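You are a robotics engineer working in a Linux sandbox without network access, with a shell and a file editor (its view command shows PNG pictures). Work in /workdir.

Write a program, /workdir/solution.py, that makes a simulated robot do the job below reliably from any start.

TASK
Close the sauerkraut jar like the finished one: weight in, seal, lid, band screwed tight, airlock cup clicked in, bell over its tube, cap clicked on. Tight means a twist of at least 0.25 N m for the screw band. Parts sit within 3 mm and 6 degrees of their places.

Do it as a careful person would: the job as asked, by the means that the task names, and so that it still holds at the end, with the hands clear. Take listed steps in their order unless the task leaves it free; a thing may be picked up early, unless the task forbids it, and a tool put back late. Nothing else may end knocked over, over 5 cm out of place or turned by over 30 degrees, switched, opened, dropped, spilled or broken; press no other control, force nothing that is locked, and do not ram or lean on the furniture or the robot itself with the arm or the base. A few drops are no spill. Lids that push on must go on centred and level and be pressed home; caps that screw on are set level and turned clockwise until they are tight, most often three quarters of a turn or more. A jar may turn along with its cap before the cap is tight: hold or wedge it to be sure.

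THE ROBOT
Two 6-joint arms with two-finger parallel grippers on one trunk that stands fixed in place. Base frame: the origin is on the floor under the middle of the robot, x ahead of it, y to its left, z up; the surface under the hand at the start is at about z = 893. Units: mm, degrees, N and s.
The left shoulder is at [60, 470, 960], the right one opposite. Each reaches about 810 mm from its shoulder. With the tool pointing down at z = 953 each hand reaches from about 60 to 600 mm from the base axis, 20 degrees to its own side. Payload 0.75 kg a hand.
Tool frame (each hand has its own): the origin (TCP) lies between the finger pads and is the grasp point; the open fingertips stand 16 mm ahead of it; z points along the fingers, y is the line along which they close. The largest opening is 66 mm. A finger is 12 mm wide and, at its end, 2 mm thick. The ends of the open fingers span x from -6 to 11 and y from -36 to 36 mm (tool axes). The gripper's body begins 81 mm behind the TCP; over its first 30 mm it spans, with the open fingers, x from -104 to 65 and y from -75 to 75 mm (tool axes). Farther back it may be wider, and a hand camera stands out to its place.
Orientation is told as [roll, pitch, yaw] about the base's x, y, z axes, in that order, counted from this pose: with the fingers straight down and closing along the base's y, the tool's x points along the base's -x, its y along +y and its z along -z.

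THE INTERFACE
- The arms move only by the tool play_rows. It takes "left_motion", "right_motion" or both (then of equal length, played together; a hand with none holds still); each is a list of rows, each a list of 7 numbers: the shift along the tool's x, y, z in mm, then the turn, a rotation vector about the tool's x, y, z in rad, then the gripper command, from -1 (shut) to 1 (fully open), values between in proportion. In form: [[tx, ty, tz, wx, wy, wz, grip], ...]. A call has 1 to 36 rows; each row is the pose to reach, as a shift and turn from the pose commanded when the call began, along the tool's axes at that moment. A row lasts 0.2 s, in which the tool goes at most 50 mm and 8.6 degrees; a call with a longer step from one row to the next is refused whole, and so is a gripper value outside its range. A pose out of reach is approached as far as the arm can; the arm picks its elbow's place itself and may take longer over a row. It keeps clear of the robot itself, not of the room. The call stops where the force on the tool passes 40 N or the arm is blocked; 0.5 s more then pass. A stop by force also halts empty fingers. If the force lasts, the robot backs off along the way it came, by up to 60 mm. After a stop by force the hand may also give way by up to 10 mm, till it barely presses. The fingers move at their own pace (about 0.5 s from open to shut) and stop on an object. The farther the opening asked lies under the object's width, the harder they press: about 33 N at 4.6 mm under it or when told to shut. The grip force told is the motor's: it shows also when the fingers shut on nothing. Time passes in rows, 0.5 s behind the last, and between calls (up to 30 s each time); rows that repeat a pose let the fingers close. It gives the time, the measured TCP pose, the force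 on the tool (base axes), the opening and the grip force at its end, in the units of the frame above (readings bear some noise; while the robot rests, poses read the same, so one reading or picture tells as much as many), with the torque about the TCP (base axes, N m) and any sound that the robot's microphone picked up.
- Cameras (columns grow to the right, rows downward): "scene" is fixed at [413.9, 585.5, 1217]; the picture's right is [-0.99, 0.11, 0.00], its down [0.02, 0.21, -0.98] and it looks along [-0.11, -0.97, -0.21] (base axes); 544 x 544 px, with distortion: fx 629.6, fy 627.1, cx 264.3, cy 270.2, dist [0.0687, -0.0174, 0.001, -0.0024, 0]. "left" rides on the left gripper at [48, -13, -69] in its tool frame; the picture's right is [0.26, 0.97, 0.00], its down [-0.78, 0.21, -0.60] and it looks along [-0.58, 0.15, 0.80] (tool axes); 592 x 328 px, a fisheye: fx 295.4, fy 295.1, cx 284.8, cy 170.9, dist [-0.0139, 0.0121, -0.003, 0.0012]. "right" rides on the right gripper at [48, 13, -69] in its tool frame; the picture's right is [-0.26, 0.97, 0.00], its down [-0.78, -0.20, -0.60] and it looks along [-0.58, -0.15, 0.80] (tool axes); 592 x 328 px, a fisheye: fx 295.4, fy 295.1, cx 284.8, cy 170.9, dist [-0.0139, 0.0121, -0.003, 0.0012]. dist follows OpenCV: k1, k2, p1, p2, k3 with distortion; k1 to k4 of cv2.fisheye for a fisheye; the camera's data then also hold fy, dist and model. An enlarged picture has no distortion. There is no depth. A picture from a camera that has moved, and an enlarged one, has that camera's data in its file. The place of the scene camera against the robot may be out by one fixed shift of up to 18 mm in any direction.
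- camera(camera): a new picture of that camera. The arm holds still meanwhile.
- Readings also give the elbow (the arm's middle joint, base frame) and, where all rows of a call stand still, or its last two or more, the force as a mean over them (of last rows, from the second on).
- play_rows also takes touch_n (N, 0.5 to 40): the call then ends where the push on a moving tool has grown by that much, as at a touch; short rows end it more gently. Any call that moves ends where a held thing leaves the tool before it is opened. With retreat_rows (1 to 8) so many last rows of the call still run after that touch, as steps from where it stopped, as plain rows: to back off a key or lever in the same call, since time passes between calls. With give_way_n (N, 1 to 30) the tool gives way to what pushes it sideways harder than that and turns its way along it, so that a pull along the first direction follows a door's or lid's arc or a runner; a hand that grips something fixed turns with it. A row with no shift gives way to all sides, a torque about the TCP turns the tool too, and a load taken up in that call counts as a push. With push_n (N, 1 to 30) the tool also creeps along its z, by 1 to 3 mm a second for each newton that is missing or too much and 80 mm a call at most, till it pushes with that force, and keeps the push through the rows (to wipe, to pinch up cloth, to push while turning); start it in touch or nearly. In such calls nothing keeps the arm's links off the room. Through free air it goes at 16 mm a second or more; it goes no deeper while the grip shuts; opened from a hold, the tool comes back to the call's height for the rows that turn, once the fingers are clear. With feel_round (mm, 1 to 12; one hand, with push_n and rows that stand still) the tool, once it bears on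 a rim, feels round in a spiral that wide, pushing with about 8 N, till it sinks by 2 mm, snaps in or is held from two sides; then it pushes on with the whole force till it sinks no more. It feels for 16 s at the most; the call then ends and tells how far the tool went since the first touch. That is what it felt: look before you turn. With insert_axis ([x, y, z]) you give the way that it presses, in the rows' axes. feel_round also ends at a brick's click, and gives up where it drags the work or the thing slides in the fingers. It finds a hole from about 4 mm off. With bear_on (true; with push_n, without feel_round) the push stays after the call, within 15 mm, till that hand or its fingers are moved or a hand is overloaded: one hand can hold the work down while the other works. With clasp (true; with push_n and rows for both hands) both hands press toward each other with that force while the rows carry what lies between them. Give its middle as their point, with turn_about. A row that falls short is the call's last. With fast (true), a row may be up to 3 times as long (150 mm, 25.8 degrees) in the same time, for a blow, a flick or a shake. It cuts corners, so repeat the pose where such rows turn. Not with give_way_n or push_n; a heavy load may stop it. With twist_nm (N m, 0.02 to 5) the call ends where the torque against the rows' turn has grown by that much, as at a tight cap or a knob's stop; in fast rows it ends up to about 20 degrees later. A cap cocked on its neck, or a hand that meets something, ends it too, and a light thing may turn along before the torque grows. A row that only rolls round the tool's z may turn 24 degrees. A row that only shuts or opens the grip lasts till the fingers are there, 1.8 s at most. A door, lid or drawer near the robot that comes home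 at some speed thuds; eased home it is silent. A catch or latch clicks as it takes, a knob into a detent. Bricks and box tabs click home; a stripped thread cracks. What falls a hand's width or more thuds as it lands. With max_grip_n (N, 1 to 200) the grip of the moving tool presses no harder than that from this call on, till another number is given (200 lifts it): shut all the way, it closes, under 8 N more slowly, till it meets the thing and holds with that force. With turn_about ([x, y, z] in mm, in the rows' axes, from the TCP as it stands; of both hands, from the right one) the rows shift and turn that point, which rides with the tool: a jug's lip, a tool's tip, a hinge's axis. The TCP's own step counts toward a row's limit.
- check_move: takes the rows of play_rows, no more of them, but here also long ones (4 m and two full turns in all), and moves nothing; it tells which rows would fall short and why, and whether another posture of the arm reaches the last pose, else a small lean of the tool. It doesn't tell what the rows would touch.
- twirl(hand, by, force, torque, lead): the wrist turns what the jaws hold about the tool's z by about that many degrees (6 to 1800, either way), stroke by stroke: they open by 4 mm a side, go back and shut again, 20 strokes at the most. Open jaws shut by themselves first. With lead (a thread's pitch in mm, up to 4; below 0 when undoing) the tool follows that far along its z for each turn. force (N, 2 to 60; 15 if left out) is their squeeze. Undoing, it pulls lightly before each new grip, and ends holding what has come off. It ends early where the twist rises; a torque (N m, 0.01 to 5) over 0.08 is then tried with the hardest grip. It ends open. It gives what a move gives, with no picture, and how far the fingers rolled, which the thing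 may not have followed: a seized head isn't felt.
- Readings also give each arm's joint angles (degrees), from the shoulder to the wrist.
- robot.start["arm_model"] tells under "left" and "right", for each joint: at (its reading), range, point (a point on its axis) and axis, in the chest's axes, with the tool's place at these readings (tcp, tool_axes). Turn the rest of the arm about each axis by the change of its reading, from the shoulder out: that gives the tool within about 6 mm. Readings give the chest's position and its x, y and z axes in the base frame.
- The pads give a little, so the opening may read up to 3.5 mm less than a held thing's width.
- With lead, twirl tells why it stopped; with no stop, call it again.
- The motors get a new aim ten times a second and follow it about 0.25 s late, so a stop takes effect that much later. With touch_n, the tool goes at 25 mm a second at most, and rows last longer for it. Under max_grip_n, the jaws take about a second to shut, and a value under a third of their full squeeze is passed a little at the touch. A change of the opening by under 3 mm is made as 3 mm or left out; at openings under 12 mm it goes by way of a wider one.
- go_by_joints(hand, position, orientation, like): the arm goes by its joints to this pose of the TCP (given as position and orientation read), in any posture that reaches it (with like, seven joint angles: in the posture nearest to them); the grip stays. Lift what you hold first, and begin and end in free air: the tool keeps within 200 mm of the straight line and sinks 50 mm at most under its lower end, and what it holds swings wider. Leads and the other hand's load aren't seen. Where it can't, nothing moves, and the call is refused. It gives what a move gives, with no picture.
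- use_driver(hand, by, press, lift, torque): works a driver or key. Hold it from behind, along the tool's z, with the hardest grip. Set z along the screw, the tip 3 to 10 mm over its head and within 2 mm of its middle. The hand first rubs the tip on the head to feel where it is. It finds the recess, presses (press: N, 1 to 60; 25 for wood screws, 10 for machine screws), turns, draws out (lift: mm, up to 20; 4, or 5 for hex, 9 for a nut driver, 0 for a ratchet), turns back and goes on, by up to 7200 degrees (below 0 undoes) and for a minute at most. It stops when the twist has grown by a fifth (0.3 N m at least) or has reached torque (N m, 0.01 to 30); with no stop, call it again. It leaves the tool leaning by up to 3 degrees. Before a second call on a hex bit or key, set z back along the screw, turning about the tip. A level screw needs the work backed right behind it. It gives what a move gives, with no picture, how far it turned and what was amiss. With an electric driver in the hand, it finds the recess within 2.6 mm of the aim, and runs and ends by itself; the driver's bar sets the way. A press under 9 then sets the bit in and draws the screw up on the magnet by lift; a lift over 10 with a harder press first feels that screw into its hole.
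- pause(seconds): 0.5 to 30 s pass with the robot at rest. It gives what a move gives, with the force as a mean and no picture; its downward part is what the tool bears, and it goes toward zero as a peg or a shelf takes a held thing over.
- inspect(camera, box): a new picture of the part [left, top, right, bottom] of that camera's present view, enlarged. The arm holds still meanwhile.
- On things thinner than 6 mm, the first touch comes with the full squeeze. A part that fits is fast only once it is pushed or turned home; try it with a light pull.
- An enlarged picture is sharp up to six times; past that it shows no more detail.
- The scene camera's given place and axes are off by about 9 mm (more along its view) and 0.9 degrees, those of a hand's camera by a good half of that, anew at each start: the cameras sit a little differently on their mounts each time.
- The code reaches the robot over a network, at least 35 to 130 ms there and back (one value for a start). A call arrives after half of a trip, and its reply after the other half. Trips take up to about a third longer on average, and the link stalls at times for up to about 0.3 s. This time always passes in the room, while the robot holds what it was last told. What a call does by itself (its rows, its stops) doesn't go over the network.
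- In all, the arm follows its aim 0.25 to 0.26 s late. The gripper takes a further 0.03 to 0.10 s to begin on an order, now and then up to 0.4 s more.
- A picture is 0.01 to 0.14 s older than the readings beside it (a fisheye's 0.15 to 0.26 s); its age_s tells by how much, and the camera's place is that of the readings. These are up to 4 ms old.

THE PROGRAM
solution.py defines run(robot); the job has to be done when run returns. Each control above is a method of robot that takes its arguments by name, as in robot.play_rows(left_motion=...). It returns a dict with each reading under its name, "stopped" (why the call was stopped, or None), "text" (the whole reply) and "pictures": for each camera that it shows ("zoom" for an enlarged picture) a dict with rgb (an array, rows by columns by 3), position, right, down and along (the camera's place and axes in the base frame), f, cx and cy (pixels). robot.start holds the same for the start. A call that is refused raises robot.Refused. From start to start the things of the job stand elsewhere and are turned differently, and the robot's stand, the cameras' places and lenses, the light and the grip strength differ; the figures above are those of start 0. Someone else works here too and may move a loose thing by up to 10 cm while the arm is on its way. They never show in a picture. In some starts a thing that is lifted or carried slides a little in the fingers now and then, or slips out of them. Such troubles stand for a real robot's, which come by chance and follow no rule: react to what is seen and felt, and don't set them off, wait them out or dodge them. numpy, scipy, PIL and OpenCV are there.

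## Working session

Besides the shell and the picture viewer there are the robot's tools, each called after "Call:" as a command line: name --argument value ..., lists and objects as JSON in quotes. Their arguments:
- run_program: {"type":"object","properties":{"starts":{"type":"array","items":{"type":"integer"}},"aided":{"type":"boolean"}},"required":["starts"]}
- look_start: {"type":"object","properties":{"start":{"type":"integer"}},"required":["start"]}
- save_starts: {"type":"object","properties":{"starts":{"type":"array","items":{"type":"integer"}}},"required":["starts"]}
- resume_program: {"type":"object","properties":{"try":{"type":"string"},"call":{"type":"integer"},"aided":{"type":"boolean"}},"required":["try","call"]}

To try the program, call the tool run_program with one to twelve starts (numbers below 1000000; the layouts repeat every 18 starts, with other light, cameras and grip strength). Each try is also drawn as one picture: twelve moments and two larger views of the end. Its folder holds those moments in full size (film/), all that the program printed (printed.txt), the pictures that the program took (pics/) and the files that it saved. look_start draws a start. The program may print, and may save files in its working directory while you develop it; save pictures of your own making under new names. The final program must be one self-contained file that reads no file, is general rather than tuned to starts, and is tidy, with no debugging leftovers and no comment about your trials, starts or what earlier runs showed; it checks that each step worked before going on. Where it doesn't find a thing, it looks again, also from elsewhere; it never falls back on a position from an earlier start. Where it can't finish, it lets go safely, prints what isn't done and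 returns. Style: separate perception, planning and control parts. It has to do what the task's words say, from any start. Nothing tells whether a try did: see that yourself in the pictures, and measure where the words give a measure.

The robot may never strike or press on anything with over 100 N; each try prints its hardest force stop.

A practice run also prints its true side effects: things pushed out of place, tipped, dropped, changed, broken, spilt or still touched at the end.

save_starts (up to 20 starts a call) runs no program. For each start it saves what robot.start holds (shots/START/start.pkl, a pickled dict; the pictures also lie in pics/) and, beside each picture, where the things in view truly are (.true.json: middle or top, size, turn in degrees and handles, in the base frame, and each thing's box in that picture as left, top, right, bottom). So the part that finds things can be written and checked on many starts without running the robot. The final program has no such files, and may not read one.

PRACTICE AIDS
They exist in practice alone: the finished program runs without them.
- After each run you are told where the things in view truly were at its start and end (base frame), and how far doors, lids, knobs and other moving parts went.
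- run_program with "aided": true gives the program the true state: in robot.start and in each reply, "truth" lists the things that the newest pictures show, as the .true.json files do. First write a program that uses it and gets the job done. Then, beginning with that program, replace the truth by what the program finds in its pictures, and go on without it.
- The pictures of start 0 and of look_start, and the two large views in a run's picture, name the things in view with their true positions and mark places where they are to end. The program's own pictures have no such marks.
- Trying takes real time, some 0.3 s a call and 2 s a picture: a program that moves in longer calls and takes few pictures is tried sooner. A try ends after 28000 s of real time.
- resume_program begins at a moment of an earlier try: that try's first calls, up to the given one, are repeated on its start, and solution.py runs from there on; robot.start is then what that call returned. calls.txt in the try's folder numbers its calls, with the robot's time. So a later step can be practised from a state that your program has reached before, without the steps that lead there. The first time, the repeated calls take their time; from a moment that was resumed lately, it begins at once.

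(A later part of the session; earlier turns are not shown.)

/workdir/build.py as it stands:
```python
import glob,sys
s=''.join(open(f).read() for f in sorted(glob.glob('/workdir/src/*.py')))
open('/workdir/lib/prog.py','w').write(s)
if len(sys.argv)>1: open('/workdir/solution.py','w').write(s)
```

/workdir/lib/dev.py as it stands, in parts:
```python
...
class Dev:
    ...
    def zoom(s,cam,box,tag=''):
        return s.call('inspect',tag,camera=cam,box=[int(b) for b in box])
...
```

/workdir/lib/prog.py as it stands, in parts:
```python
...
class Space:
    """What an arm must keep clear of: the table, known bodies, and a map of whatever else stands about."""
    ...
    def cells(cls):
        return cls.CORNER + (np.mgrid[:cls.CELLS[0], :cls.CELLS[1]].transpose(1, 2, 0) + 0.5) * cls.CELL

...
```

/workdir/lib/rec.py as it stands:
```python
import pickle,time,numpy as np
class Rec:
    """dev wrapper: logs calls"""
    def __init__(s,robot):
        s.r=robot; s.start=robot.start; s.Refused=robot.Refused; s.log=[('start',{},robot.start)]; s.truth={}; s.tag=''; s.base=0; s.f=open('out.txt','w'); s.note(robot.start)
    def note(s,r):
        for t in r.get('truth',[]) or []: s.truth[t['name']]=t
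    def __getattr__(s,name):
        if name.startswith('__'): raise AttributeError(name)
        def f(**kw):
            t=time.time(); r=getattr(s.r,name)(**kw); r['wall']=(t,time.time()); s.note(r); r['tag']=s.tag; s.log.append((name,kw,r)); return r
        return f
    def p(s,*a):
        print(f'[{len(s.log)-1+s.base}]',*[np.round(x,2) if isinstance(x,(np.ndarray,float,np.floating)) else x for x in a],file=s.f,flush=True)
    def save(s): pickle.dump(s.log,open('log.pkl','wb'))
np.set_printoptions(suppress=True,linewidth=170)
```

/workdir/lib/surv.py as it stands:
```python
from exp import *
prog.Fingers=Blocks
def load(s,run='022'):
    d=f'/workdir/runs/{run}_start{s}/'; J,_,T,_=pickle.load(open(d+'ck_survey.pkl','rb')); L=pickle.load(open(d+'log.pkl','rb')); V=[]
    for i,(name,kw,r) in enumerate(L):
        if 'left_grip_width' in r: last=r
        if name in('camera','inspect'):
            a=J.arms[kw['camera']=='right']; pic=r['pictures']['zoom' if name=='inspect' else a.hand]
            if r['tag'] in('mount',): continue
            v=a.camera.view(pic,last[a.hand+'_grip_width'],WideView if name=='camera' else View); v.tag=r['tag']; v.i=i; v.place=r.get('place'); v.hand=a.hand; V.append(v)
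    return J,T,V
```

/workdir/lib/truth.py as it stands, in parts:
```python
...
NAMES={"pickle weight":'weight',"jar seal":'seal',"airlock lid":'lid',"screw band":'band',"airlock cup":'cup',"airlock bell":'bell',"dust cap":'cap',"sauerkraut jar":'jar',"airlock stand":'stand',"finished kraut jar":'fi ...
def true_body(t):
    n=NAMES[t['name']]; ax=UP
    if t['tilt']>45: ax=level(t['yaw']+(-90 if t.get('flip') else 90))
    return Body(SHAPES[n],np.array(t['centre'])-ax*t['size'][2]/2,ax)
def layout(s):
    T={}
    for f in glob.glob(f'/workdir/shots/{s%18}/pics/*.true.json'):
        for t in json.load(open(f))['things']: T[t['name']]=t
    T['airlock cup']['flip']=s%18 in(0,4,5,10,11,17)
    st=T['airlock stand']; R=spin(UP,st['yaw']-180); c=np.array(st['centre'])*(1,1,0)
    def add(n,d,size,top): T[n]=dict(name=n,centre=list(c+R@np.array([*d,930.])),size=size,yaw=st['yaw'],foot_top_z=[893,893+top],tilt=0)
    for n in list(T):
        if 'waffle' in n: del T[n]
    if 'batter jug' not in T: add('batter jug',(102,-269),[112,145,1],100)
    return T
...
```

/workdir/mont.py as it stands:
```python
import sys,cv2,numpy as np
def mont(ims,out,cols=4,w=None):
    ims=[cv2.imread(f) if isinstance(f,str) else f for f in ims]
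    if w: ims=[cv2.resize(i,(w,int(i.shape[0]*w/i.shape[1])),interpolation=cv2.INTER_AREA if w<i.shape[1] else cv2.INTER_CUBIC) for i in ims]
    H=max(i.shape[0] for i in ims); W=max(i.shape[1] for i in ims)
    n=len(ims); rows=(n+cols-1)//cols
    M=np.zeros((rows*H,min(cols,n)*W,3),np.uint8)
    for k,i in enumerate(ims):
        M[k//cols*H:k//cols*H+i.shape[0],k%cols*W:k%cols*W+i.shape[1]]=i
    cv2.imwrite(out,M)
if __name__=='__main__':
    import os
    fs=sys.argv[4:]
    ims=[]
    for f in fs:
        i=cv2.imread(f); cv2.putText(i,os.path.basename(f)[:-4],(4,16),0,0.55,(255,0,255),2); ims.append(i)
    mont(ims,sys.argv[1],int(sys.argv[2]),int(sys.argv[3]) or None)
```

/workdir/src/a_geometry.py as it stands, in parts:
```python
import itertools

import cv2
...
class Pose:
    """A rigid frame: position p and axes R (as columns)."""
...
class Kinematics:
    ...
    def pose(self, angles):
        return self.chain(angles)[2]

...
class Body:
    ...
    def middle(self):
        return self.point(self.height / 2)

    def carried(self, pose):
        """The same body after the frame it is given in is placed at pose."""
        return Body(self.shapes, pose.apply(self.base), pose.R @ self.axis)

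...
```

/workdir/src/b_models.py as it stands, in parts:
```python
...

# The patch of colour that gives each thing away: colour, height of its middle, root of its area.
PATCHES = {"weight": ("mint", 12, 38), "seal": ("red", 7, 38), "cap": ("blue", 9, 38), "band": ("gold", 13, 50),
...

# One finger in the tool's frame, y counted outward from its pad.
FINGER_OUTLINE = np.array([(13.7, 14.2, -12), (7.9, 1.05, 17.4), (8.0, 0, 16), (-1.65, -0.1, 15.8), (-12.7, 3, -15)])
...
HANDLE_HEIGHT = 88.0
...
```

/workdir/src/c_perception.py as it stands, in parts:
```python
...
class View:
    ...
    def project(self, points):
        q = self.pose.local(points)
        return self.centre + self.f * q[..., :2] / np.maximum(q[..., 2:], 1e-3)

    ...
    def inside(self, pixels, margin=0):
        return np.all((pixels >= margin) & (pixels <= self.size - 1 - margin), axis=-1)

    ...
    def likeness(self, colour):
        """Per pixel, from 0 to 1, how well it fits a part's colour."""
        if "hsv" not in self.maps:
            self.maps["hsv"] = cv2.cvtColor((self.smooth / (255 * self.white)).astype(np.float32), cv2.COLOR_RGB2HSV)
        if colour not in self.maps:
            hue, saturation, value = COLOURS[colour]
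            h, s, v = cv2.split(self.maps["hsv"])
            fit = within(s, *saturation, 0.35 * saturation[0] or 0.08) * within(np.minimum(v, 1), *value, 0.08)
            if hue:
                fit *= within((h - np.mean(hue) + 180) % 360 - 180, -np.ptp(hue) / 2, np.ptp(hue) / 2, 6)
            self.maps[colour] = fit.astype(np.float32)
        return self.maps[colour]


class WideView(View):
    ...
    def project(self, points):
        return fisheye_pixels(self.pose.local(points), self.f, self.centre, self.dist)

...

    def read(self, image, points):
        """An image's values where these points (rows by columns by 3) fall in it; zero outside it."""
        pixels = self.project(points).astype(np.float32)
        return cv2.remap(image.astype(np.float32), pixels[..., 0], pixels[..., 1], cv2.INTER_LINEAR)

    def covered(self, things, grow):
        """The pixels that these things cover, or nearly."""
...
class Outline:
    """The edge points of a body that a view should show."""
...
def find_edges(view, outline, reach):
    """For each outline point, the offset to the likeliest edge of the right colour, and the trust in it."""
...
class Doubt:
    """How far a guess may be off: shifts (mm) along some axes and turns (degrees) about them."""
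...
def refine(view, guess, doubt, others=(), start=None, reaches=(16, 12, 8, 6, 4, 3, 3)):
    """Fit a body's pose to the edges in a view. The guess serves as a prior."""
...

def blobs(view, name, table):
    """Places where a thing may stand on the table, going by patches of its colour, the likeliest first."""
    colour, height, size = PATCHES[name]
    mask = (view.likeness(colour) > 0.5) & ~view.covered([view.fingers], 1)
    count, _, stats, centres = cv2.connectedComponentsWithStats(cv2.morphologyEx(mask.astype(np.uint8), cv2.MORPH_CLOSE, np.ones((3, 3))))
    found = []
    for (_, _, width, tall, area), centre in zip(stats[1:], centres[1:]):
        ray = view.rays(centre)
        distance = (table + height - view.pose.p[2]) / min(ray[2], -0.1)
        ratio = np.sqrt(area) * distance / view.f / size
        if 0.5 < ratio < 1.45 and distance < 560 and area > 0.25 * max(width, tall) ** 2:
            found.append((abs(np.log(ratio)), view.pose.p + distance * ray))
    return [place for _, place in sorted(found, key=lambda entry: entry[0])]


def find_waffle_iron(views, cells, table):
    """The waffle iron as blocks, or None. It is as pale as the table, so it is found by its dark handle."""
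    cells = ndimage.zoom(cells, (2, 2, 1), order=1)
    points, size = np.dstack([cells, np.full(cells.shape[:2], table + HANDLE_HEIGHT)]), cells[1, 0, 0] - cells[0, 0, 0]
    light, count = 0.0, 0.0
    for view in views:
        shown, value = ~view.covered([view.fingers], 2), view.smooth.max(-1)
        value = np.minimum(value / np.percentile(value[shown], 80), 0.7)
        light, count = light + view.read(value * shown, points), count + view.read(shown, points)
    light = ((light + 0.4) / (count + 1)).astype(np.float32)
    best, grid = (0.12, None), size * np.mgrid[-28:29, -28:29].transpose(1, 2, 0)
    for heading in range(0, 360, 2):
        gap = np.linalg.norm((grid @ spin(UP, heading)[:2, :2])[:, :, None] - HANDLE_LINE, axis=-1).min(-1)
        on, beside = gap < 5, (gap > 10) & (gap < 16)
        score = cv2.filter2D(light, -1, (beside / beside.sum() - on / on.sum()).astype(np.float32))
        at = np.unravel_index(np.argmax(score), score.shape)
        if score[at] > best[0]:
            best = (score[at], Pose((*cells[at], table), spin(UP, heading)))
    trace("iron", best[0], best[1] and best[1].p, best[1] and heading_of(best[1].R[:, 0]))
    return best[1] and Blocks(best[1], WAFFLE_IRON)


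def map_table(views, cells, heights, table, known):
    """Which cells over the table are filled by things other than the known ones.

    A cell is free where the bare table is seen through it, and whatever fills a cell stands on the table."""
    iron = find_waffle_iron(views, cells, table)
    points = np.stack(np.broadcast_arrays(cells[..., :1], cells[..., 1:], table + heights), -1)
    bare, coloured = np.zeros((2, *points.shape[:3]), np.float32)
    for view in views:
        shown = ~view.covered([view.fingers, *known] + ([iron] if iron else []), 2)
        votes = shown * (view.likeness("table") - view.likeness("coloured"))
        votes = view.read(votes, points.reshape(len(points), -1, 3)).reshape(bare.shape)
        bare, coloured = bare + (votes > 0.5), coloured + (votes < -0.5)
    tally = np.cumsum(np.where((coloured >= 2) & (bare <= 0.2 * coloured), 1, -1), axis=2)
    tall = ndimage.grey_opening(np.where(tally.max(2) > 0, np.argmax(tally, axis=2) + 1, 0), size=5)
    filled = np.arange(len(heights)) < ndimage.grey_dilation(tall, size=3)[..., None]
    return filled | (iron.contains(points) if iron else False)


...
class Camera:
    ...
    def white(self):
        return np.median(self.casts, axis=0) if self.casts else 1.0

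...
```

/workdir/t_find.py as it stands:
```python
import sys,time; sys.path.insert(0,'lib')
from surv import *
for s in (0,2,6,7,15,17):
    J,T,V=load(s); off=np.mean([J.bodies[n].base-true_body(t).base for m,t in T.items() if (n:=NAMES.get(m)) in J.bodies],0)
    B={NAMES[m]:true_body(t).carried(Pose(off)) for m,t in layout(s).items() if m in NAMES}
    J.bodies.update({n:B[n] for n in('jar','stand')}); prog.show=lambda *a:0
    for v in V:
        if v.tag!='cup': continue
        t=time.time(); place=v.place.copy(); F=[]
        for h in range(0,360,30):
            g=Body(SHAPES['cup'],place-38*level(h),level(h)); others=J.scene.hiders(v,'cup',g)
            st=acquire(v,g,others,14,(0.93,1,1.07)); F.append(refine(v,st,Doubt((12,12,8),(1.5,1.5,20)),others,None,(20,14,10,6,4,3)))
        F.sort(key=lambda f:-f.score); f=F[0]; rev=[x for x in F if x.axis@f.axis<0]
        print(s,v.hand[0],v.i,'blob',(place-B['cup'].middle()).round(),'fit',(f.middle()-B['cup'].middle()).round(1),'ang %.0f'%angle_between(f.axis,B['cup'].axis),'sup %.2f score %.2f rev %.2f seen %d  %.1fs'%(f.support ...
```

```bash
cd /workdir; cat > t.py <<'E'
import sys,time; sys.path.insert(0,'lib')
from surv import *
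from mont import mont
ims=[]
for s in (2,7,15,17):
    J,T,V=load(s); B={NAMES[m]:true_body(t) for m,t in layout(s).items() if m in NAMES}; row=[];row2=[]
    for v in V:
        if v.tag!='wide': continue
        p=v.project(B['cup'].middle())
        if not v.inside(p,5) or v.covered([v.fingers],0)[int(p[1]),int(p[0])]: continue
        c=cv2.getRectSubPix(v.rgb,(110,110),tuple(map(float,p)))[...,::-1]; l=cv2.getRectSubPix(v.likeness('ice'),(110,110),tuple(map(float,p)))
        row.append(c); row2.append(np.dstack([(l*255).astype(np.uint8)]*3))
    for r in(row,row2): ims+=(r+[np.zeros((110,110,3),np.uint8)]*11)[:11]
    print(s,[a.camera.white().round(2) for a in J.arms])
mont(ims,'v/m.jpg',11,160)
E
python3 t.py
```

```text
2 [array([1.04, 1.03, 0.94], dtype=float32), array([1.08, 1.01, 0.91], dtype=float32)]
7 [array([1.05, 1.  , 0.95], dtype=float32), array([1.05, 1.  , 0.95], dtype=float32)]
15 [array([1.12, 0.99, 0.89], dtype=float32), array([1.05, 1.01, 0.94], dtype=float32)]
17 [array([1.06, 1.01, 0.93], dtype=float32), array([1.07, 1.01, 0.92], dtype=float32)]
```

View /workdir/v/m.jpg

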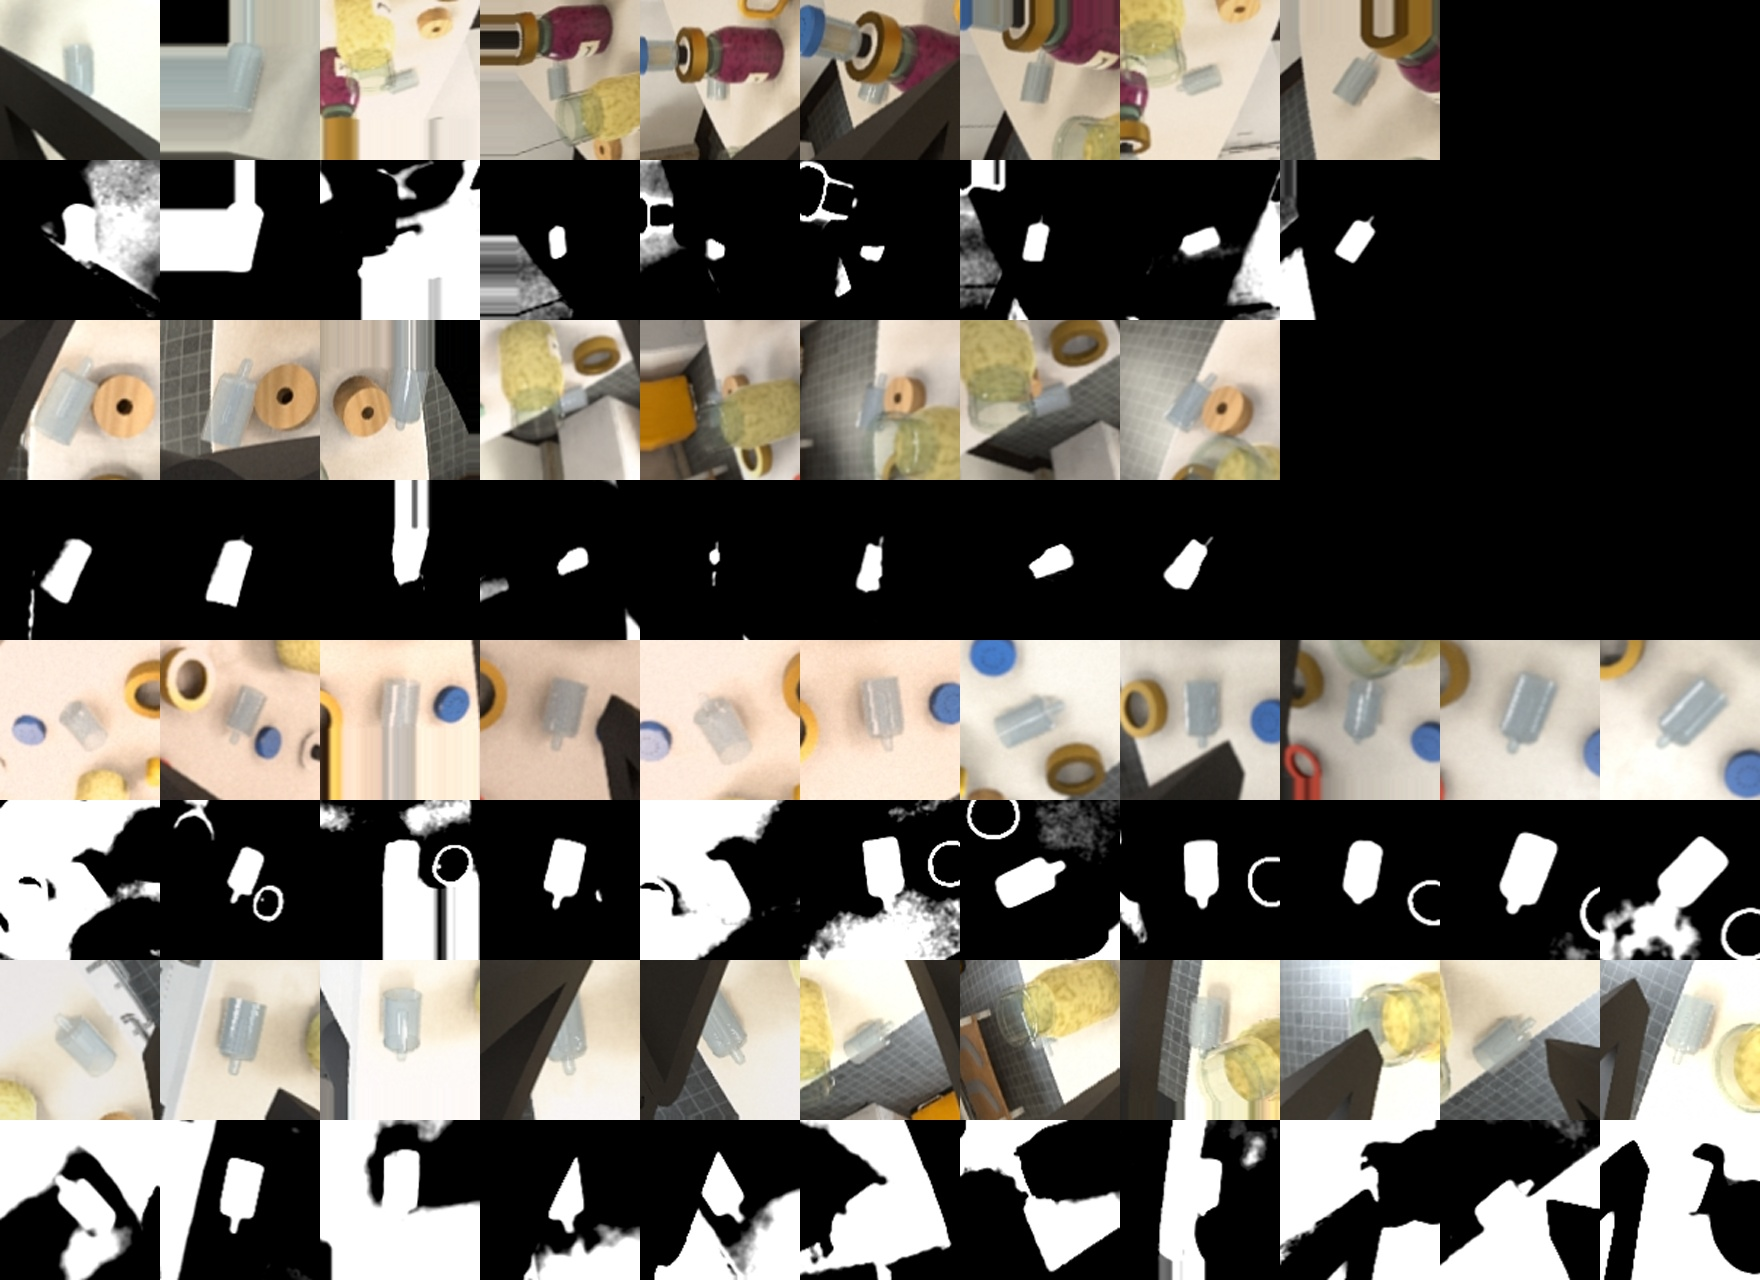

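```bash
cd /workdir; python3 - <<'E'
s=open('src/c_perception.py').read()
s=s.replace('''            self.maps["hsv"] = cv2.cvtColor((self.smooth / (255 * self.white)).astype(np.float32), cv2.COLOR_RGB2HSV)''','''            balanced = np.minimum(self.smooth / (255 * self.white), 0.98 / np.max(self.white))
            self.maps["hsv"] = cv2.cvtColor(balanced.astype(np.float32), cv2.COLOR_RGB2HSV)''')
old=s[s.index("def blobs("):s.index("def find_waffle_iron(")]
new='''def plan_view(views, images, cells, height, blank):
    """The mean of these images over the views, on a level plane; it tends to blank where few views show a cell."""
    points, total, count = np.dstack([cells, np.full(cells.shape[:2], height)]), 0.5 * blank, 0.5
    for view, image in zip(views, images):
        total, count = total + view.read(image * view.shown, points), count + view.read(view.shown, points)
    return (total / count).astype(np.float32)


def contrast(image, inner, outer):
    """For each pixel, the image's mean under one mask less its mean under another."""
    return cv2.filter2D(image, -1, (inner / inner.sum() - outer / outer.sum()).astype(np.float32))


def likely_places(views, name, cells, table):
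    """Where a thing may stand on the table, going by patches of its colour; the likeliest place first."""
    colour, height, radius = PATCHES[name]
    share = plan_view(views, [view.likeness(colour) for view in views], cells, table + height, 0.0)
    gap = np.hypot(*np.mgrid[-16:17, -16:17]) * (cells[1, 0, 0] - cells[0, 0, 0])
    score = contrast(share, gap < radius, (gap > 1.2 * radius + 8) & (gap < 1.2 * radius + 22))
    peaks = (score == ndimage.maximum_filter(score, 11)) & (score > 0.2)
    return [np.r_[place, table + height] for place in cells[peaks][np.argsort(-score[peaks])]]


'''
s=s.replace(old,new)
old=s[s.index("    cells = ndimage.zoom(cells, (2, 2, 1), order=1)"):s.index("    for heading in range(0, 360, 2):")]
new='''    cells = ndimage.zoom(cells, (2, 2, 1), order=1)
    values = [view.smooth.max(-1) for view in views]
    values = [np.minimum(value / np.percentile(value[view.shown], 80), 0.7) for view, value in zip(views, values)]
    light = plan_view(views, values, cells, table + HANDLE_HEIGHT, 0.5)
    best, grid = (0.1, None), (cells[1, 0, 0] - cells[0, 0, 0]) * np.mgrid[-28:29, -28:29].transpose(1, 2, 0)
'''
s=s.replace(old,new)
s=s.replace('''        on, beside = gap < 5, (gap > 10) & (gap < 16)
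        score = cv2.filter2D(light, -1, (beside / beside.sum() - on / on.sum()).astype(np.float32))
''','''        score = contrast(light, (gap > 10) & (gap < 16), gap < 5)
''')
s=s.replace('''    def read(self, image, points):''','''    @functools.cached_property
    def shown(self):
        """The pixels that are clear of the fingers."""
        return ~self.covered([self.fingers], 2)

    def read(self, image, points):''')
s=s.replace("shown = ~view.covered([view.fingers, *known] + ([iron] if iron else []), 2)","shown = view.shown & ~view.covered([*known, iron] if iron else known, 2)")
open('src/c_perception.py','w').write(s)
s=open('src/a_geometry.py').read()
s=s.replace("import itertools\n","import functools\nimport itertools\n")
open('src/a_geometry.py','w').write(s)
s=open('src/b_models.py').read()
old=s[s.index("# The patch of colour"):s.index("# One finger in")]
new='''# The patch of colour that gives each thing away: colour, height of its middle, radius.
PATCHES = {"weight": ("mint", 12, 21), "seal": ("red", 7, 28), "cap": ("blue", 9, 21), "band": ("gold", 13, 33),
           "bell": ("yellow", 17, 13), "lid": ("black", 16, 12), "stand": ("wood", 14, 26), "jar": ("kraut", 55, 38),
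           "cup": ("ice", 17, 22), "finished jar": ("purple", 45, 36)}

'''
s=s.replace(old,new)
open('src/b_models.py','w').write(s)
E
cat > t_blob.py <<'E'
import sys,time; sys.path.insert(0,'lib')
from surv import *
tot={n:[0,0,0,0] for n in PATCHES}; C=Space.cells()
for s in (0,2,6,7,15,17):
    J,T,V=load(s); W=[v for v in V if v.tag=='wide']; B={NAMES[m]:true_body(t) for m,t in layout(s).items() if m in NAMES}; out=[]
    for n in PATCHES:
        P=likely_places(W,n,C,J.scene.table); d=[np.linalg.norm((p-B[n].middle())[:2]) for p in P]; k=[i for i,x in enumerate(d) if x<25]
        out.append('%s %s/%d'%(n,('%d(%.0f)'%(k[0],d[k[0]]) if k else 'MISS'),len(P)))
        for v in W:
            px=v.project(B[n].middle()); vis=bool(v.inside(px,20) and v.shown[int(px[1]),int(px[0])] and np.linalg.norm(B[n].middle()-v.pose.p)<480)
            P=likely_places([v],n,C,J.scene.table); hit=[np.linalg.norm((p-B[n].middle())[:2])<35 for p in P]
            tot[n][0]+=vis; tot[n][1]+=vis and any(hit[:1]); tot[n][2]+=vis and any(hit[:2]); tot[n][3]+=len(P)-sum(hit)
    print(s,*out)
print({k:[int(x) for x in v] for k,v in tot.items()})
E
python3 build.py; time python3 t_blob.py
```

```text
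0 weight 0(6)/1 seal 0(5)/1 cap 0(7)/1 band 0(8)/4 bell 0(5)/10 lid 0(6)/24 stand 0(5)/10 jar 0(6)/1 cup 0(9)/4 finished jar 0(13)/1
2 weight 0(4)/1 seal 0(3)/1 cap 0(4)/1 band 2(3)/7 bell 0(7)/10 lid 0(4)/28 stand 0(5)/8 jar 0(9)/1 cup 0(6)/13 finished jar 0(14)/1
6 weight 0(7)/1 seal 0(3)/2 cap 0(5)/1 band 0(3)/7 bell 0(4)/7 lid 0(4)/24 stand 0(3)/7 jar 0(7)/1 cup 0(7)/11 finished jar 0(15)/1
7 weight 0(6)/1 seal 0(5)/2 cap 0(3)/1 band 1(3)/9 bell 0(3)/9 lid 0(10)/32 stand 1(8)/14 jar 0(9)/1 cup 0(17)/3 finished jar 0(11)/1
15 weight 0(4)/1 seal 0(3)/1 cap 0(6)/1 band 0(7)/5 bell 0(4)/12 lid 1(3)/21 stand 0(8)/9 jar 0(11)/1 cup 0(9)/5 finished jar 0(15)/1
17 weight 0(4)/1 seal 0(9)/1 cap 0(8)/1 band 2(7)/6 bell 0(6)/5 lid 3(9)/21 stand 1(9)/11 jar 0(6)/1 cup 0(14)/15 finished jar 0(11)/1
{'weight': [37, 33, 34, 20], 'seal': [35, 35, 35, 16], 'cap': [50, 43, 44, 42], 'band': [40, 7, 16, 435], 'bell': [36, 10, 22, 716], 'lid': [26, 3, 6, 1490], 'stand': [43, 31, 34, 496], 'jar': [56, 55, 55, 26], 'cup': [42, 31, 36, 685], 'finished jar': [26, 20, 20, 5]}
real	0m16.158s
user	0m16.186s
sys	0m1.811s
```

```bash
cd /workdir; ls runs/016_start3 runs/015_start3; cut -c1-200 runs/016_start3/out.txt | head -70; sed -n 1,12p runs/016_start3/calls.txt | cut -c1-250
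```

```text
runs/015_start3:
calls.txt
film
film.png
log.pkl
out.txt
ov
pics
printed.txt
solution.py

runs/016_start3:
calls.txt
ck_tight.pkl
film
film.png
log.pkl
out.txt
ov
pics
printed.txt
solution.py
[239]    rel 224.0 jar -101.0 [425.0, 113.0, 956.0] 0 band [1011.0, 1030.0] lid [1016.0, 1039.0] [1011.0, 1022.0]
[240] roll -320.35 None 159.74 w 65.9 tq [0.14, 0.14, 0.04] [8.3, -7.5, 2.6] [ 0.44 -0.23 -0.14] [] hd [0.06, -0.06, -0.06]
[241]    rel 224.0 jar -101.0 [425.0, 113.0, 956.0] 0 band [1011.0, 1030.0] lid [1016.0, 1039.0] [1011.0, 1022.0]
[243] roll 80 None 80.25 w 60.3 tq [0.1, 0.32, 0.03] [9.9, -10.3, 4.7] [-0.27 -0.43 -1.15] [] hd [0.07, -0.06, -0.12]
[244]    rel 304.0 jar -101.0 [425.0, 113.0, 956.0] 0 band [1010.0, 1029.0] lid [1016.0, 1039.0] [1011.0, 1022.0]
[245] roll 80 None 0.51 w 60.3 tq [-0.33, -0.11, 0.03] [-9.3, 8.1, -7.5] [-0.97  0.48 -1.66] [] hd [0.12, 0.0, -0.09]
[246]    rel 23.0 jar -101.0 [424.0, 113.0, 956.0] 0 band [1009.0, 1028.0] lid [1016.0, 1039.0] [1012.0, 1022.0]
[247] roll 80 None -79.49 w 60.3 tq [-0.13, 0.19, 0.03] [0.1, -0.2, 0.1] [-0.17  0.28 -2.25] [] hd [0.02, -0.15, -0.1]
[248]    rel 103.0 jar -101.0 [425.0, 113.0, 956.0] 1 band [1008.0, 1028.0] lid [1016.0, 1039.0] [1012.0, 1023.0]
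[249] roll 80 None -159.32 w 60.3 tq [0.25, 0.05, 0.08] [8.1, -7.3, 1.5] [ 0.04 -0.12 -3.44] [] hd [-0.02, -0.08, -0.1]
[250]    rel 183.0 jar -101.0 [425.0, 113.0, 956.0] 0 band [1007.0, 1027.0] lid [1016.0, 1039.0] [1012.0, 1022.0]
[252]    rel 183.0 jar -101.0 [425.0, 112.0, 956.0] 0 band [1007.0, 1026.0] lid [1016.0, 1038.0] [1012.0, 1021.0]
[253] roll -319.82 None 159.38 w 65.9 tq [-0.17, -0.12, -0.01] [0.2, 0.2, -1.8] [-0.46  0.18 -3.34] [] hd [0.0, 0.08, -0.03]
[254]    rel 183.0 jar -101.0 [425.0, 112.0, 956.0] 0 band [1007.0, 1026.0] lid [1016.0, 1038.0] [1012.0, 1021.0]
[256] roll 80 stopped in row 8 (left hand): the torque grew by the amount asked; the commanded pose is now the measured one 93.25 w 60.3 tq [0.2, 0.32, -0.4] [8.2, -7.2, 7.5] [ 1.54  2.88 -3.53] [] hd
[257]    rel 245.0 jar -98.0 [425.0, 114.0, 956.0] 0 band [1006.0, 1026.0] lid [1015.0, 1038.0] [1011.0, 1021.0]
[257] CHECKPOINT tight 257
[258] roll 15 stopped in row 3 (left hand): the torque grew by the amount asked; the commanded pose is now the measured one 93.24 w 60.3 tq [0.25, 0.55, -0.05] [8.6, -9.1, 8.9] [ 1.54  2.78 -3.53] [] 
[259]    rel 245.0 jar -98.0 [425.0, 114.0, 956.0] 0 band [1006.0, 1026.0] lid [1015.0, 1038.0] [1011.0, 1021.0]
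[260] roll 15 stopped in row 3 (left hand): the torque grew by the amount asked; the commanded pose is now the measured one 93.23 w 60.3 tq [0.29, 0.56, -0.01] [8.9, -10.0, 9.2] [ 1.64  2.78 -3.63] []
[261]    rel 245.0 jar -98.0 [425.0, 114.0, 956.0] 0 band [1006.0, 1026.0] lid [1015.0, 1038.0] [1011.0, 1021.0]
[262] roll 15 stopped in row 3 (left hand): the torque grew by the amount asked; the commanded pose is now the measured one 93.15 w 60.3 tq [0.29, 0.5, 0.01] [9.6, -8.6, 9.5] [ 1.64  2.78 -3.63] [] hd
[263]    rel 245.0 jar -98.0 [425.0, 114.0, 956.0] 0 band [1006.0, 1026.0] lid [1015.0, 1038.0] [1011.0, 1021.0]
1 4.0 s play_rows
2 6.8 s play_rows
3 6.9 s inspect
4 12.1 s play_rows
5 12.2 s inspect
6 14.8 s play_rows
7 14.9 s inspect
8 17.1 s play_rows
9 17.2 s inspect
10 18.8 s play_rows
11 18.9 s inspect
12 20.1 s play_rows
```

```bash
cd /workdir; cat runs/015_start3/solution.py; echo -----; cat runs/016_start3/solution.py; cut -c1-160 runs/015_start3/out.txt | tail -22; echo ----; cat runs/020_start3/solution.py | head -30; cut -c1-170 runs/020_start3/out.txt | head -20
```

```text
import sys; sys.path.insert(0,'/workdir/lib')
from exp import *
def run(robot):
    R,J,x=restore(robot,'014_start3/ck_end.pkl'); arm,hd=J.arms; P=x['P']; b=x['b']
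    try:
        def peek():
            arm.look(b.hull()); t=R.truth; R.p('   rel',(t['sauerkraut jar']['yaw']-t['screw band']['yaw'])%360,'jar',t['sauerkraut jar']['yaw'],t['sauerkraut jar']['centre'],t['sauerkraut jar']['tilt'],'band',t['screw band']['foot_top_z'],'lid',t['airlock lid']['foot_top_z'],t['jar seal']['foot_top_z'])
        for k,(by,tq) in enumerate(((120,.05),(120,.05),(200,.3),(200,.3),(60,.5),(60,.8),(60,1.2))):
            r=R.twirl(hand='left',by=by,force=20,torque=tq,lead=3); arm.reply=r; R.p(tq,[l for l in r['text'].split('\n') if not l.startswith(('right','chest','left_e','left_c','left_f'))]); peek()
    finally: R.save()
-----
import sys; sys.path.insert(0,'/workdir/lib')
from exp import *
def run(robot):
    R,J,x=restore(robot,'014_start3/ck_end.pkl'); arm,hd=J.arms; P=x['P']; b=x['b']
    try:
        def peek():
            arm.look(b.hull()); t=R.truth; R.p('   rel',(t['sauerkraut jar']['yaw']-t['screw band']['yaw'])%360,'jar',t['sauerkraut jar']['yaw'],t['sauerkraut jar']['centre'],t['sauerkraut jar']['tilt'],'band',t['screw band']['foot_top_z'],'lid',t['airlock lid']['foot_top_z'],t['jar seal']['foot_top_z'])
        def roll(by,step=20,lead=0,**o):
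            n=int(np.ceil(abs(by)/step)); c=arm.command
            s=arm.send([c@Pose((0,0,lead*by*k/n/360),spin(UP,by*k/n)) for k in range(1,n+1)],**o)
            R.p('roll',by,s,arm.angles[5],'w',arm.width,'tq',arm.reading('wrist_torque'),arm.reading('contact_force'),arm.pose.p-P.p,[l for l in arm.reply['text'].split('\n') if 'sound' in l or 'twist' in l],'hd',arm.reply['right_wrist_torque'])
            return s
        tight=False
        for k in range(4):
            arm.grip(66,max_grip_n=200); peek()
            roll(arm.angles[5]-160); peek()
            arm.grip(0,max_grip_n=30)
            for j in range(4):
                s=roll(80,10,3,twist_nm=0.3); peek()
                if s: tight=True;break
            if tight: break
        checkpoint(J,'tight',P=P,b=b)
        for tq in (.1,.2,.3):
            roll(15,3,twist_nm=tq); peek()
    finally: R.save()
[238] 0.05 ['time_s: 335.8', 'left_position: [423.9, 113.1, 1078.8]', 'left_orientation: [0.5, 0.0, 140.3]', 'left_wrist_torque: [-0.12, -0.26, 0.01]', 'left_gr
[239]    rel 224.0 jar -101.0 [425.0, 113.0, 955.0] 0 band [1011.0, 1030.0] lid [1016.0, 1039.0] [1011.0, 1022.0]
[240] 0.05 ['time_s: 340.1', 'left_position: [424.4, 113.3, 1074.8]', 'left_orientation: [0.2, 0.0, 140.3]', 'left_mean force: [1.05, -0.95, -1.45]', 'left_wris
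[241]    rel 224.0 jar -101.0 [425.0, 113.0, 955.0] 0 band [1011.0, 1030.0] lid [1016.0, 1039.0] [1011.0, 1022.0]
[242] 0.3 ['time_s: 342.3', 'left_position: [424.3, 113.2, 1075.3]', 'left_orientation: [0.3, 0.1, 140.3]', 'left_mean force: [1.63, -1.52, -1.28]', 'left_wrist
[243]    rel 224.0 jar -101.0 [425.0, 113.0, 955.0] 0 band [1011.0, 1030.0] lid [1016.0, 1039.0] [1011.0, 1022.0]
[244] 0.3 ['time_s: 344.5', 'left_position: [424.3, 113.1, 1075.4]', 'left_orientation: [0.3, 0.1, 140.3]', 'left_mean force: [1.69, -1.64, -0.62]', 'left_wrist
[245]    rel 224.0 jar -101.0 [425.0, 113.0, 955.0] 0 band [1011.0, 1030.0] lid [1016.0, 1039.0] [1011.0, 1022.0]
[246] 0.5 ['time_s: 346.7', 'left_position: [424.2, 113.1, 1075.8]', 'left_orientation: [0.3, 0.2, 140.3]', 'left_mean force: [2.04, -1.69, -0.73]', 'left_wrist
[247]    rel 224.0 jar -101.0 [425.0, 113.0, 955.0] 0 band [1011.0, 1030.0] lid [1016.0, 1039.0] [1011.0, 1022.0]
[248] 0.8 ['time_s: 348.9', 'left_position: [424.2, 112.9, 1076.0]', 'left_orientation: [0.3, 0.2, 140.3]', 'left_mean force: [1.85, -1.7, -0.34]', 'left_wrist_
[249]    rel 224.0 jar -101.0 [425.0, 113.0, 955.0] 0 band [1011.0, 1030.0] lid [1016.0, 1039.0] [1011.0, 1022.0]
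[250] 1.2 ['time_s: 351.1', 'left_position: [424.2, 112.9, 1076.3]', 'left_orientation: [0.3, 0.2, 140.3]', 'left_mean force: [2.17, -1.81, -0.2]', 'left_wrist_
[251]    rel 224.0 jar -101.0 [425.0, 112.0, 955.0] 0 band [1011.0, 1030.0] lid [1016.0, 1039.0] [1011.0, 1022.0]
----
import sys; sys.path.insert(0,'/workdir/lib')
from exp import *
def run(robot):
    R,J,x=restore(robot,'019_start3/ck_cupover.pkl'); a,hd=J.arms; P=x['P']; b=x['b']
    try:
        a.slide(J.load_pose(a,P.R,b.point(16)),speed=4); L=a.load.carried(a.pose); R.p(L.base-b.base,odd(a.reply)); peek(R,a,'cup')
        a.grip(0,max_grip_n=200); rest=a.command; q0=a.angles; checkpoint(J,'cupin',P=P,b=b)
        for F in (3,6,9,12,16,20,25,0):
            s=a.bear(rest,-F*UP,a.load.base); L=a.load.carried(a.pose)
            R.p('push',F,L.base-b.base,angle_between(L.axis,UP),a.angles-q0,a.reading('contact_force'),a.width,s,odd(a.reply)); peek(R,a,'cup','jar')
        a.grip(50); a.load=None; a.slide(a.pose.shifted(35*UP)); a.grip(66); peek(R,a,'cup','jar')
        J.bodies['cup']=Body(SHAPES['cup'],b.point(15.8)); J.stack+=('cup',)
        checkpoint(J,'cupdone',P=P,b=b)
    finally: R.save()
[323] [-0.77 -0.66 16.57] []
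[324]   TRUE cup [-1.  2.] z [130. 197.] tilt 2 yaw 157.0
[325] CHECKPOINT cupin 325
[326] push 3 [-0.82 -0.47 16.22] 0.42 [-0.18  0.   -0.09 -0.89  0.03 -0.06] [0.8, -0.3, 5.3] 32.6 None []
[327]   TRUE cup [-2.  1.] z [130. 196.] tilt 2 yaw 157.0
[327]   TRUE jar [425. 114.] z [  0. 125.] tilt 0 yaw -97.0
[328] push 6 [-0.98 -0.03 15.84] 0.81 [-0.28 -0.1  -0.18 -1.6  -0.29  0.23] [2.3, -0.7, 8.4] 32.6 None []
[329]   TRUE cup [-2.  1.] z [130. 196.] tilt 1 yaw 157.0
[329]   TRUE jar [425. 114.] z [  0. 125.] tilt 0 yaw -97.0
[330] push 9 [-1.03  0.96 15.23] 1.79 [-0.33 -0.33 -0.2  -2.29 -0.88 -0.01] [2.2, -2.4, 14.3] 32.6 None []
[331]   TRUE cup [-2.  1.] z [129. 196.] tilt 2 yaw 158.0
[331]   TRUE jar [425. 114.] z [  0. 125.] tilt 0 yaw -97.0
[332] push 12 [-1.68  1.47 13.42] 2.24 [-0.52 -0.33 -0.24 -3.39 -1.09  0.61] [1.6, -1.6, 17.7] 32.3 None ['heard: snap']
[333]   TRUE cup [-2.  2.] z [129. 195.] tilt 1 yaw 159.0
[333]   TRUE jar [424. 114.] z [  0. 126.] tilt 1 yaw -97.0
[334] push 16 [-0.86  3.42 11.16] 2.88 [-0.62 -0.48 -0.24 -3.81 -2.02  0.91] [4.6, -5.0, 24.4] 32.2 None []
[335]   TRUE cup [-1.  0.] z [129. 195.] tilt 0 yaw 163.0
[335]   TRUE jar [424. 116.] z [  0. 125.] tilt 0 yaw -94.0
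[336] push 20 [-1.35  4.95  6.21] 4.36 [-0.7  -0.52 -0.3  -5.29 -3.26  1.6 ] [-0.2, 3.2, 27.8] 32.0 None []
[337]   TRUE cup [-1.  0.] z [129. 195.] tilt 0 yaw 164.0
```

```bash
cd /workdir; sed -i 's/acquire(v,g,others,14,(0.93,1,1.07))/acquire(v,g,others,22,(1,))/; s/Doubt((12,12,8),(1.5,1.5,20))/Doubt((8,8,1),(1,1,15))/; s/place=v.place.copy(); F=\[\]/place=v.place.copy(); place[2]=J.scene.table+17; F=[]/; s/if np.linalg.norm(place-B\[.cup.\].middle())<60 or f.score>.4 else 0/if np.linalg.norm(place-B["cup"].middle())<30 or f.score>.35 else 0/' t_find.py; sed -i "s/print(s,v.hand\[0\],v.i,'blob',(place-B\['cup'\].middle()).round()/print(s,v.hand[0],'slope %.0f'%angle_between(place-v.pose.p,-UP),'blob %.0f'%np.linalg.norm(place-B['cup'].middle())/" t_find.py; python3 t_find.py
```

```text
0 l slope 49 blob 8 fit [-1.3  4.6  3.2] ang 1 sup 0.75 score 0.54 rev 0.32 seen 73  1.0s
0 l slope 29 blob 11 fit [ 0.2 -2.1 -4.9] ang 1 sup 0.76 score 0.61 rev 0.46 seen 210  1.1s
0 l slope 46 blob 12 fit [ 0.7  0.2 -0.9] ang 0 sup 0.76 score 0.61 rev 0.47 seen 135  1.3s
0 l slope 19 blob 11 fit [-0.2  0.7 -0.9] ang 0 sup 0.93 score 0.71 rev 0.50 seen 175  1.3s
0 r slope 52 blob 9 fit [ 3.7  1.7 -0.9] ang 0 sup 0.71 score 0.48 rev 0.34 seen 84  0.9s
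0 r slope 44 blob 20 fit [ 30.6 -13.5   5.3] ang 161 sup 0.45 score 0.44 rev 0.39 seen 86  1.0s
0 r slope 17 blob 8 fit [ 0.3 -0.2  0.3] ang 1 sup 0.55 score 0.48 rev 0.31 seen 193  1.4s
0 r slope 23 blob 10 fit [ 1.3  0.4 -1.2] ang 0 sup 0.81 score 0.63 rev 0.38 seen 151  1.2s
0 r slope 44 blob 4 fit [-0.9  0.3  0.4] ang 2 sup 0.64 score 0.40 rev 0.31 seen 141  1.1s
2 l slope 48 blob 207 fit [ -50.7 -229.9    2.2] ang 73 sup 0.49 score 0.45 rev 0.33 seen 38  0.6s
2 l slope 31 blob 205 fit [-218.2  -42.7    7.5] ang 103 sup 0.44 score 0.49 rev 0.45 seen 104  0.9s
2 r slope 28 blob 547 fit [-276.9 -488.2   -1.7] ang 96 sup 0.65 score 0.55 rev 0.30 seen 196  1.1s
2 r slope 49 blob 7 fit [-0.1 -0.4 -0.4] ang 180 sup 0.77 score 0.67 rev 0.36 seen 117  1.0s
6 l slope 33 blob 15 fit [ 3.1 -0.4 -0.4] ang 2 sup 0.58 score 0.44 rev 0.36 seen 150  1.2s
6 l slope 14 blob 19 fit [-1.3 -0.9 -2.5] ang 0 sup 0.74 score 0.55 rev 0.35 seen 197  1.3s
6 r slope 46 blob 6 fit [ 0.3 -0.5 -0.2] ang 0 sup 0.79 score 0.58 rev 0.32 seen 159  1.2s
6 r slope 30 blob 7 fit [ 0.7  0.5 -0.3] ang 1 sup 0.58 score 0.44 rev 0.43 seen 172  1.5s
6 r slope 25 blob 7 fit [0.6 0.3 0.2] ang 2 sup 0.47 score 0.34 rev 0.26 seen 194  1.4s
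6 r slope 34 blob 7 fit [ 1.3 -0.3 -0.4] ang 0 sup 0.75 score 0.58 rev 0.28 seen 164  1.1s
6 r slope 12 blob 4 fit [ 0.4  0.5 -0.4] ang 0 sup 0.63 score 0.58 rev 0.41 seen 202  1.4s
7 l slope 9 blob 29 fit [-18.3  12.   -1.7] ang 1 sup 0.57 score 0.40 rev 0.30 seen 138  1.0s
7 r slope 52 blob 18 fit [-1.9  7.9 -5.4] ang 180 sup 0.82 score 0.54 rev 0.43 seen 76  1.0s
7 r slope 58 blob 16 fit [-14.6  13.7  -3.1] ang 4 sup 0.58 score 0.43 rev 0.43 seen 115  1.2s
7 r slope 44 blob 15 fit [-2.   3.6 -2.5] ang 179 sup 0.83 score 0.55 rev 0.33 seen 121  1.3s
15 l slope 47 blob 17 fit [ 2.3 -0.2 -0.3] ang 3 sup 0.43 score 0.37 rev 0.34 seen 92  1.1s
15 l slope 47 blob 19 fit [0.2 2.6 1.1] ang 1 sup 0.77 score 0.63 rev 0.29 seen 119  0.9s
15 l slope 33 blob 11 fit [-1.1 -1.1 -3.1] ang 4 sup 0.39 score 0.41 rev 0.32 seen 180  1.2s
15 r slope 39 blob 1 fit [-0.6 -0.2  0.9] ang 8 sup 0.33 score 0.28 rev 0.26 seen 178  1.3s
15 r slope 40 blob 7 fit [-0.3 -0.5 -0.3] ang 1 sup 0.51 score 0.47 rev 0.34 seen 148  1.2s
15 r slope 40 blob 6 fit [-0.1  2.4 -1.4] ang 8 sup 0.35 score 0.28 rev 0.25 seen 161  1.3s
15 r slope 28 blob 30 fit [ 4.3 -1.3  9.3] ang 2 sup 0.78 score 0.72 rev 0.32 seen 58  1.1s
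15 r slope 19 blob 5 fit [-0.1  0.4 -0.4] ang 6 sup 0.24 score 0.23 rev 0.18 seen 204  1.3s
15 r slope 26 blob 14 fit [ 2.2  3.  -2.6] ang 9 sup 0.31 score 0.24 rev 0.24 seen 101  1.1s
17 l slope 32 blob 13 fit [-3.7  2.5  4.3] ang 1 sup 0.32 score 0.34 rev 0.31 seen 180  1.1s
17 l slope 28 blob 1 fit [-4.8 -1.1 -0.9] ang 0 sup 0.89 score 0.60 rev 0.42 seen 180  1.1s
17 l slope 17 blob 11 fit [-0.3 -1.7  0.9] ang 1 sup 0.45 score 0.39 rev 0.31 seen 117  0.9s
```

```bash
cd /workdir; sed -i 's/in(0,4,5,10,11,17)/in(0,2,4,5,7,10,11,17)/' lib/truth.py; cat >> lib/exp.py <<'E'
def overlay(view,b,others=(),label=''):
    im=view.rgb[...,::-1].copy(); o=Outline(view,b,others)
    if len(o.points):
        off,tr=find_edges(view,o,3)
        for p,bd,f,t in zip(o.pixels,o.border,off,tr):
            c=((0,255,0) if bd else (255,255,0)) if abs(f)<1.5 and t>0.2 else (255,0,255)
            cv2.circle(im,(int(p[0]*16),int(p[1]*16)),24,c,-1,cv2.LINE_AA,4)
    cv2.putText(im,label,(4,30),0,1,(0,0,0),5);cv2.putText(im,label,(4,30),0,1,(255,255,255),2); return im
E
cat > t.py <<'E'
import sys,time; sys.path.insert(0,'lib')
from surv import *
from mont import mont
ims=[];ims2=[]
for s,sel in ((15,(130,98)),(17,(14,93))):
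    J,T,V=load(s); off=np.mean([J.bodies[n].base-true_body(t).base for m,t in T.items() if (n:=NAMES.get(m)) in J.bodies],0)
    B={NAMES[m]:true_body(t).carried(Pose(off)) for m,t in layout(s).items() if m in NAMES}
    for v in V:
        if v.i in sel:
            f=refine(v,B['cup'],Doubt((8,8,1),(1,1,15)),[v.fingers]); ims.append(overlay(v,f,[v.fingers],'%.2f %.2f'%(f.support,f.score))); ims2.append(cv2.addWeighted(v.rgb[...,::-1],.7,np.dstack([(v.likeness('ice')*255).astype(np.uint8)]*3),.3,0))
mont(ims+ims2,'v/m.jpg',4,460)
E
python3 t.py
```

```text
(no output)
```

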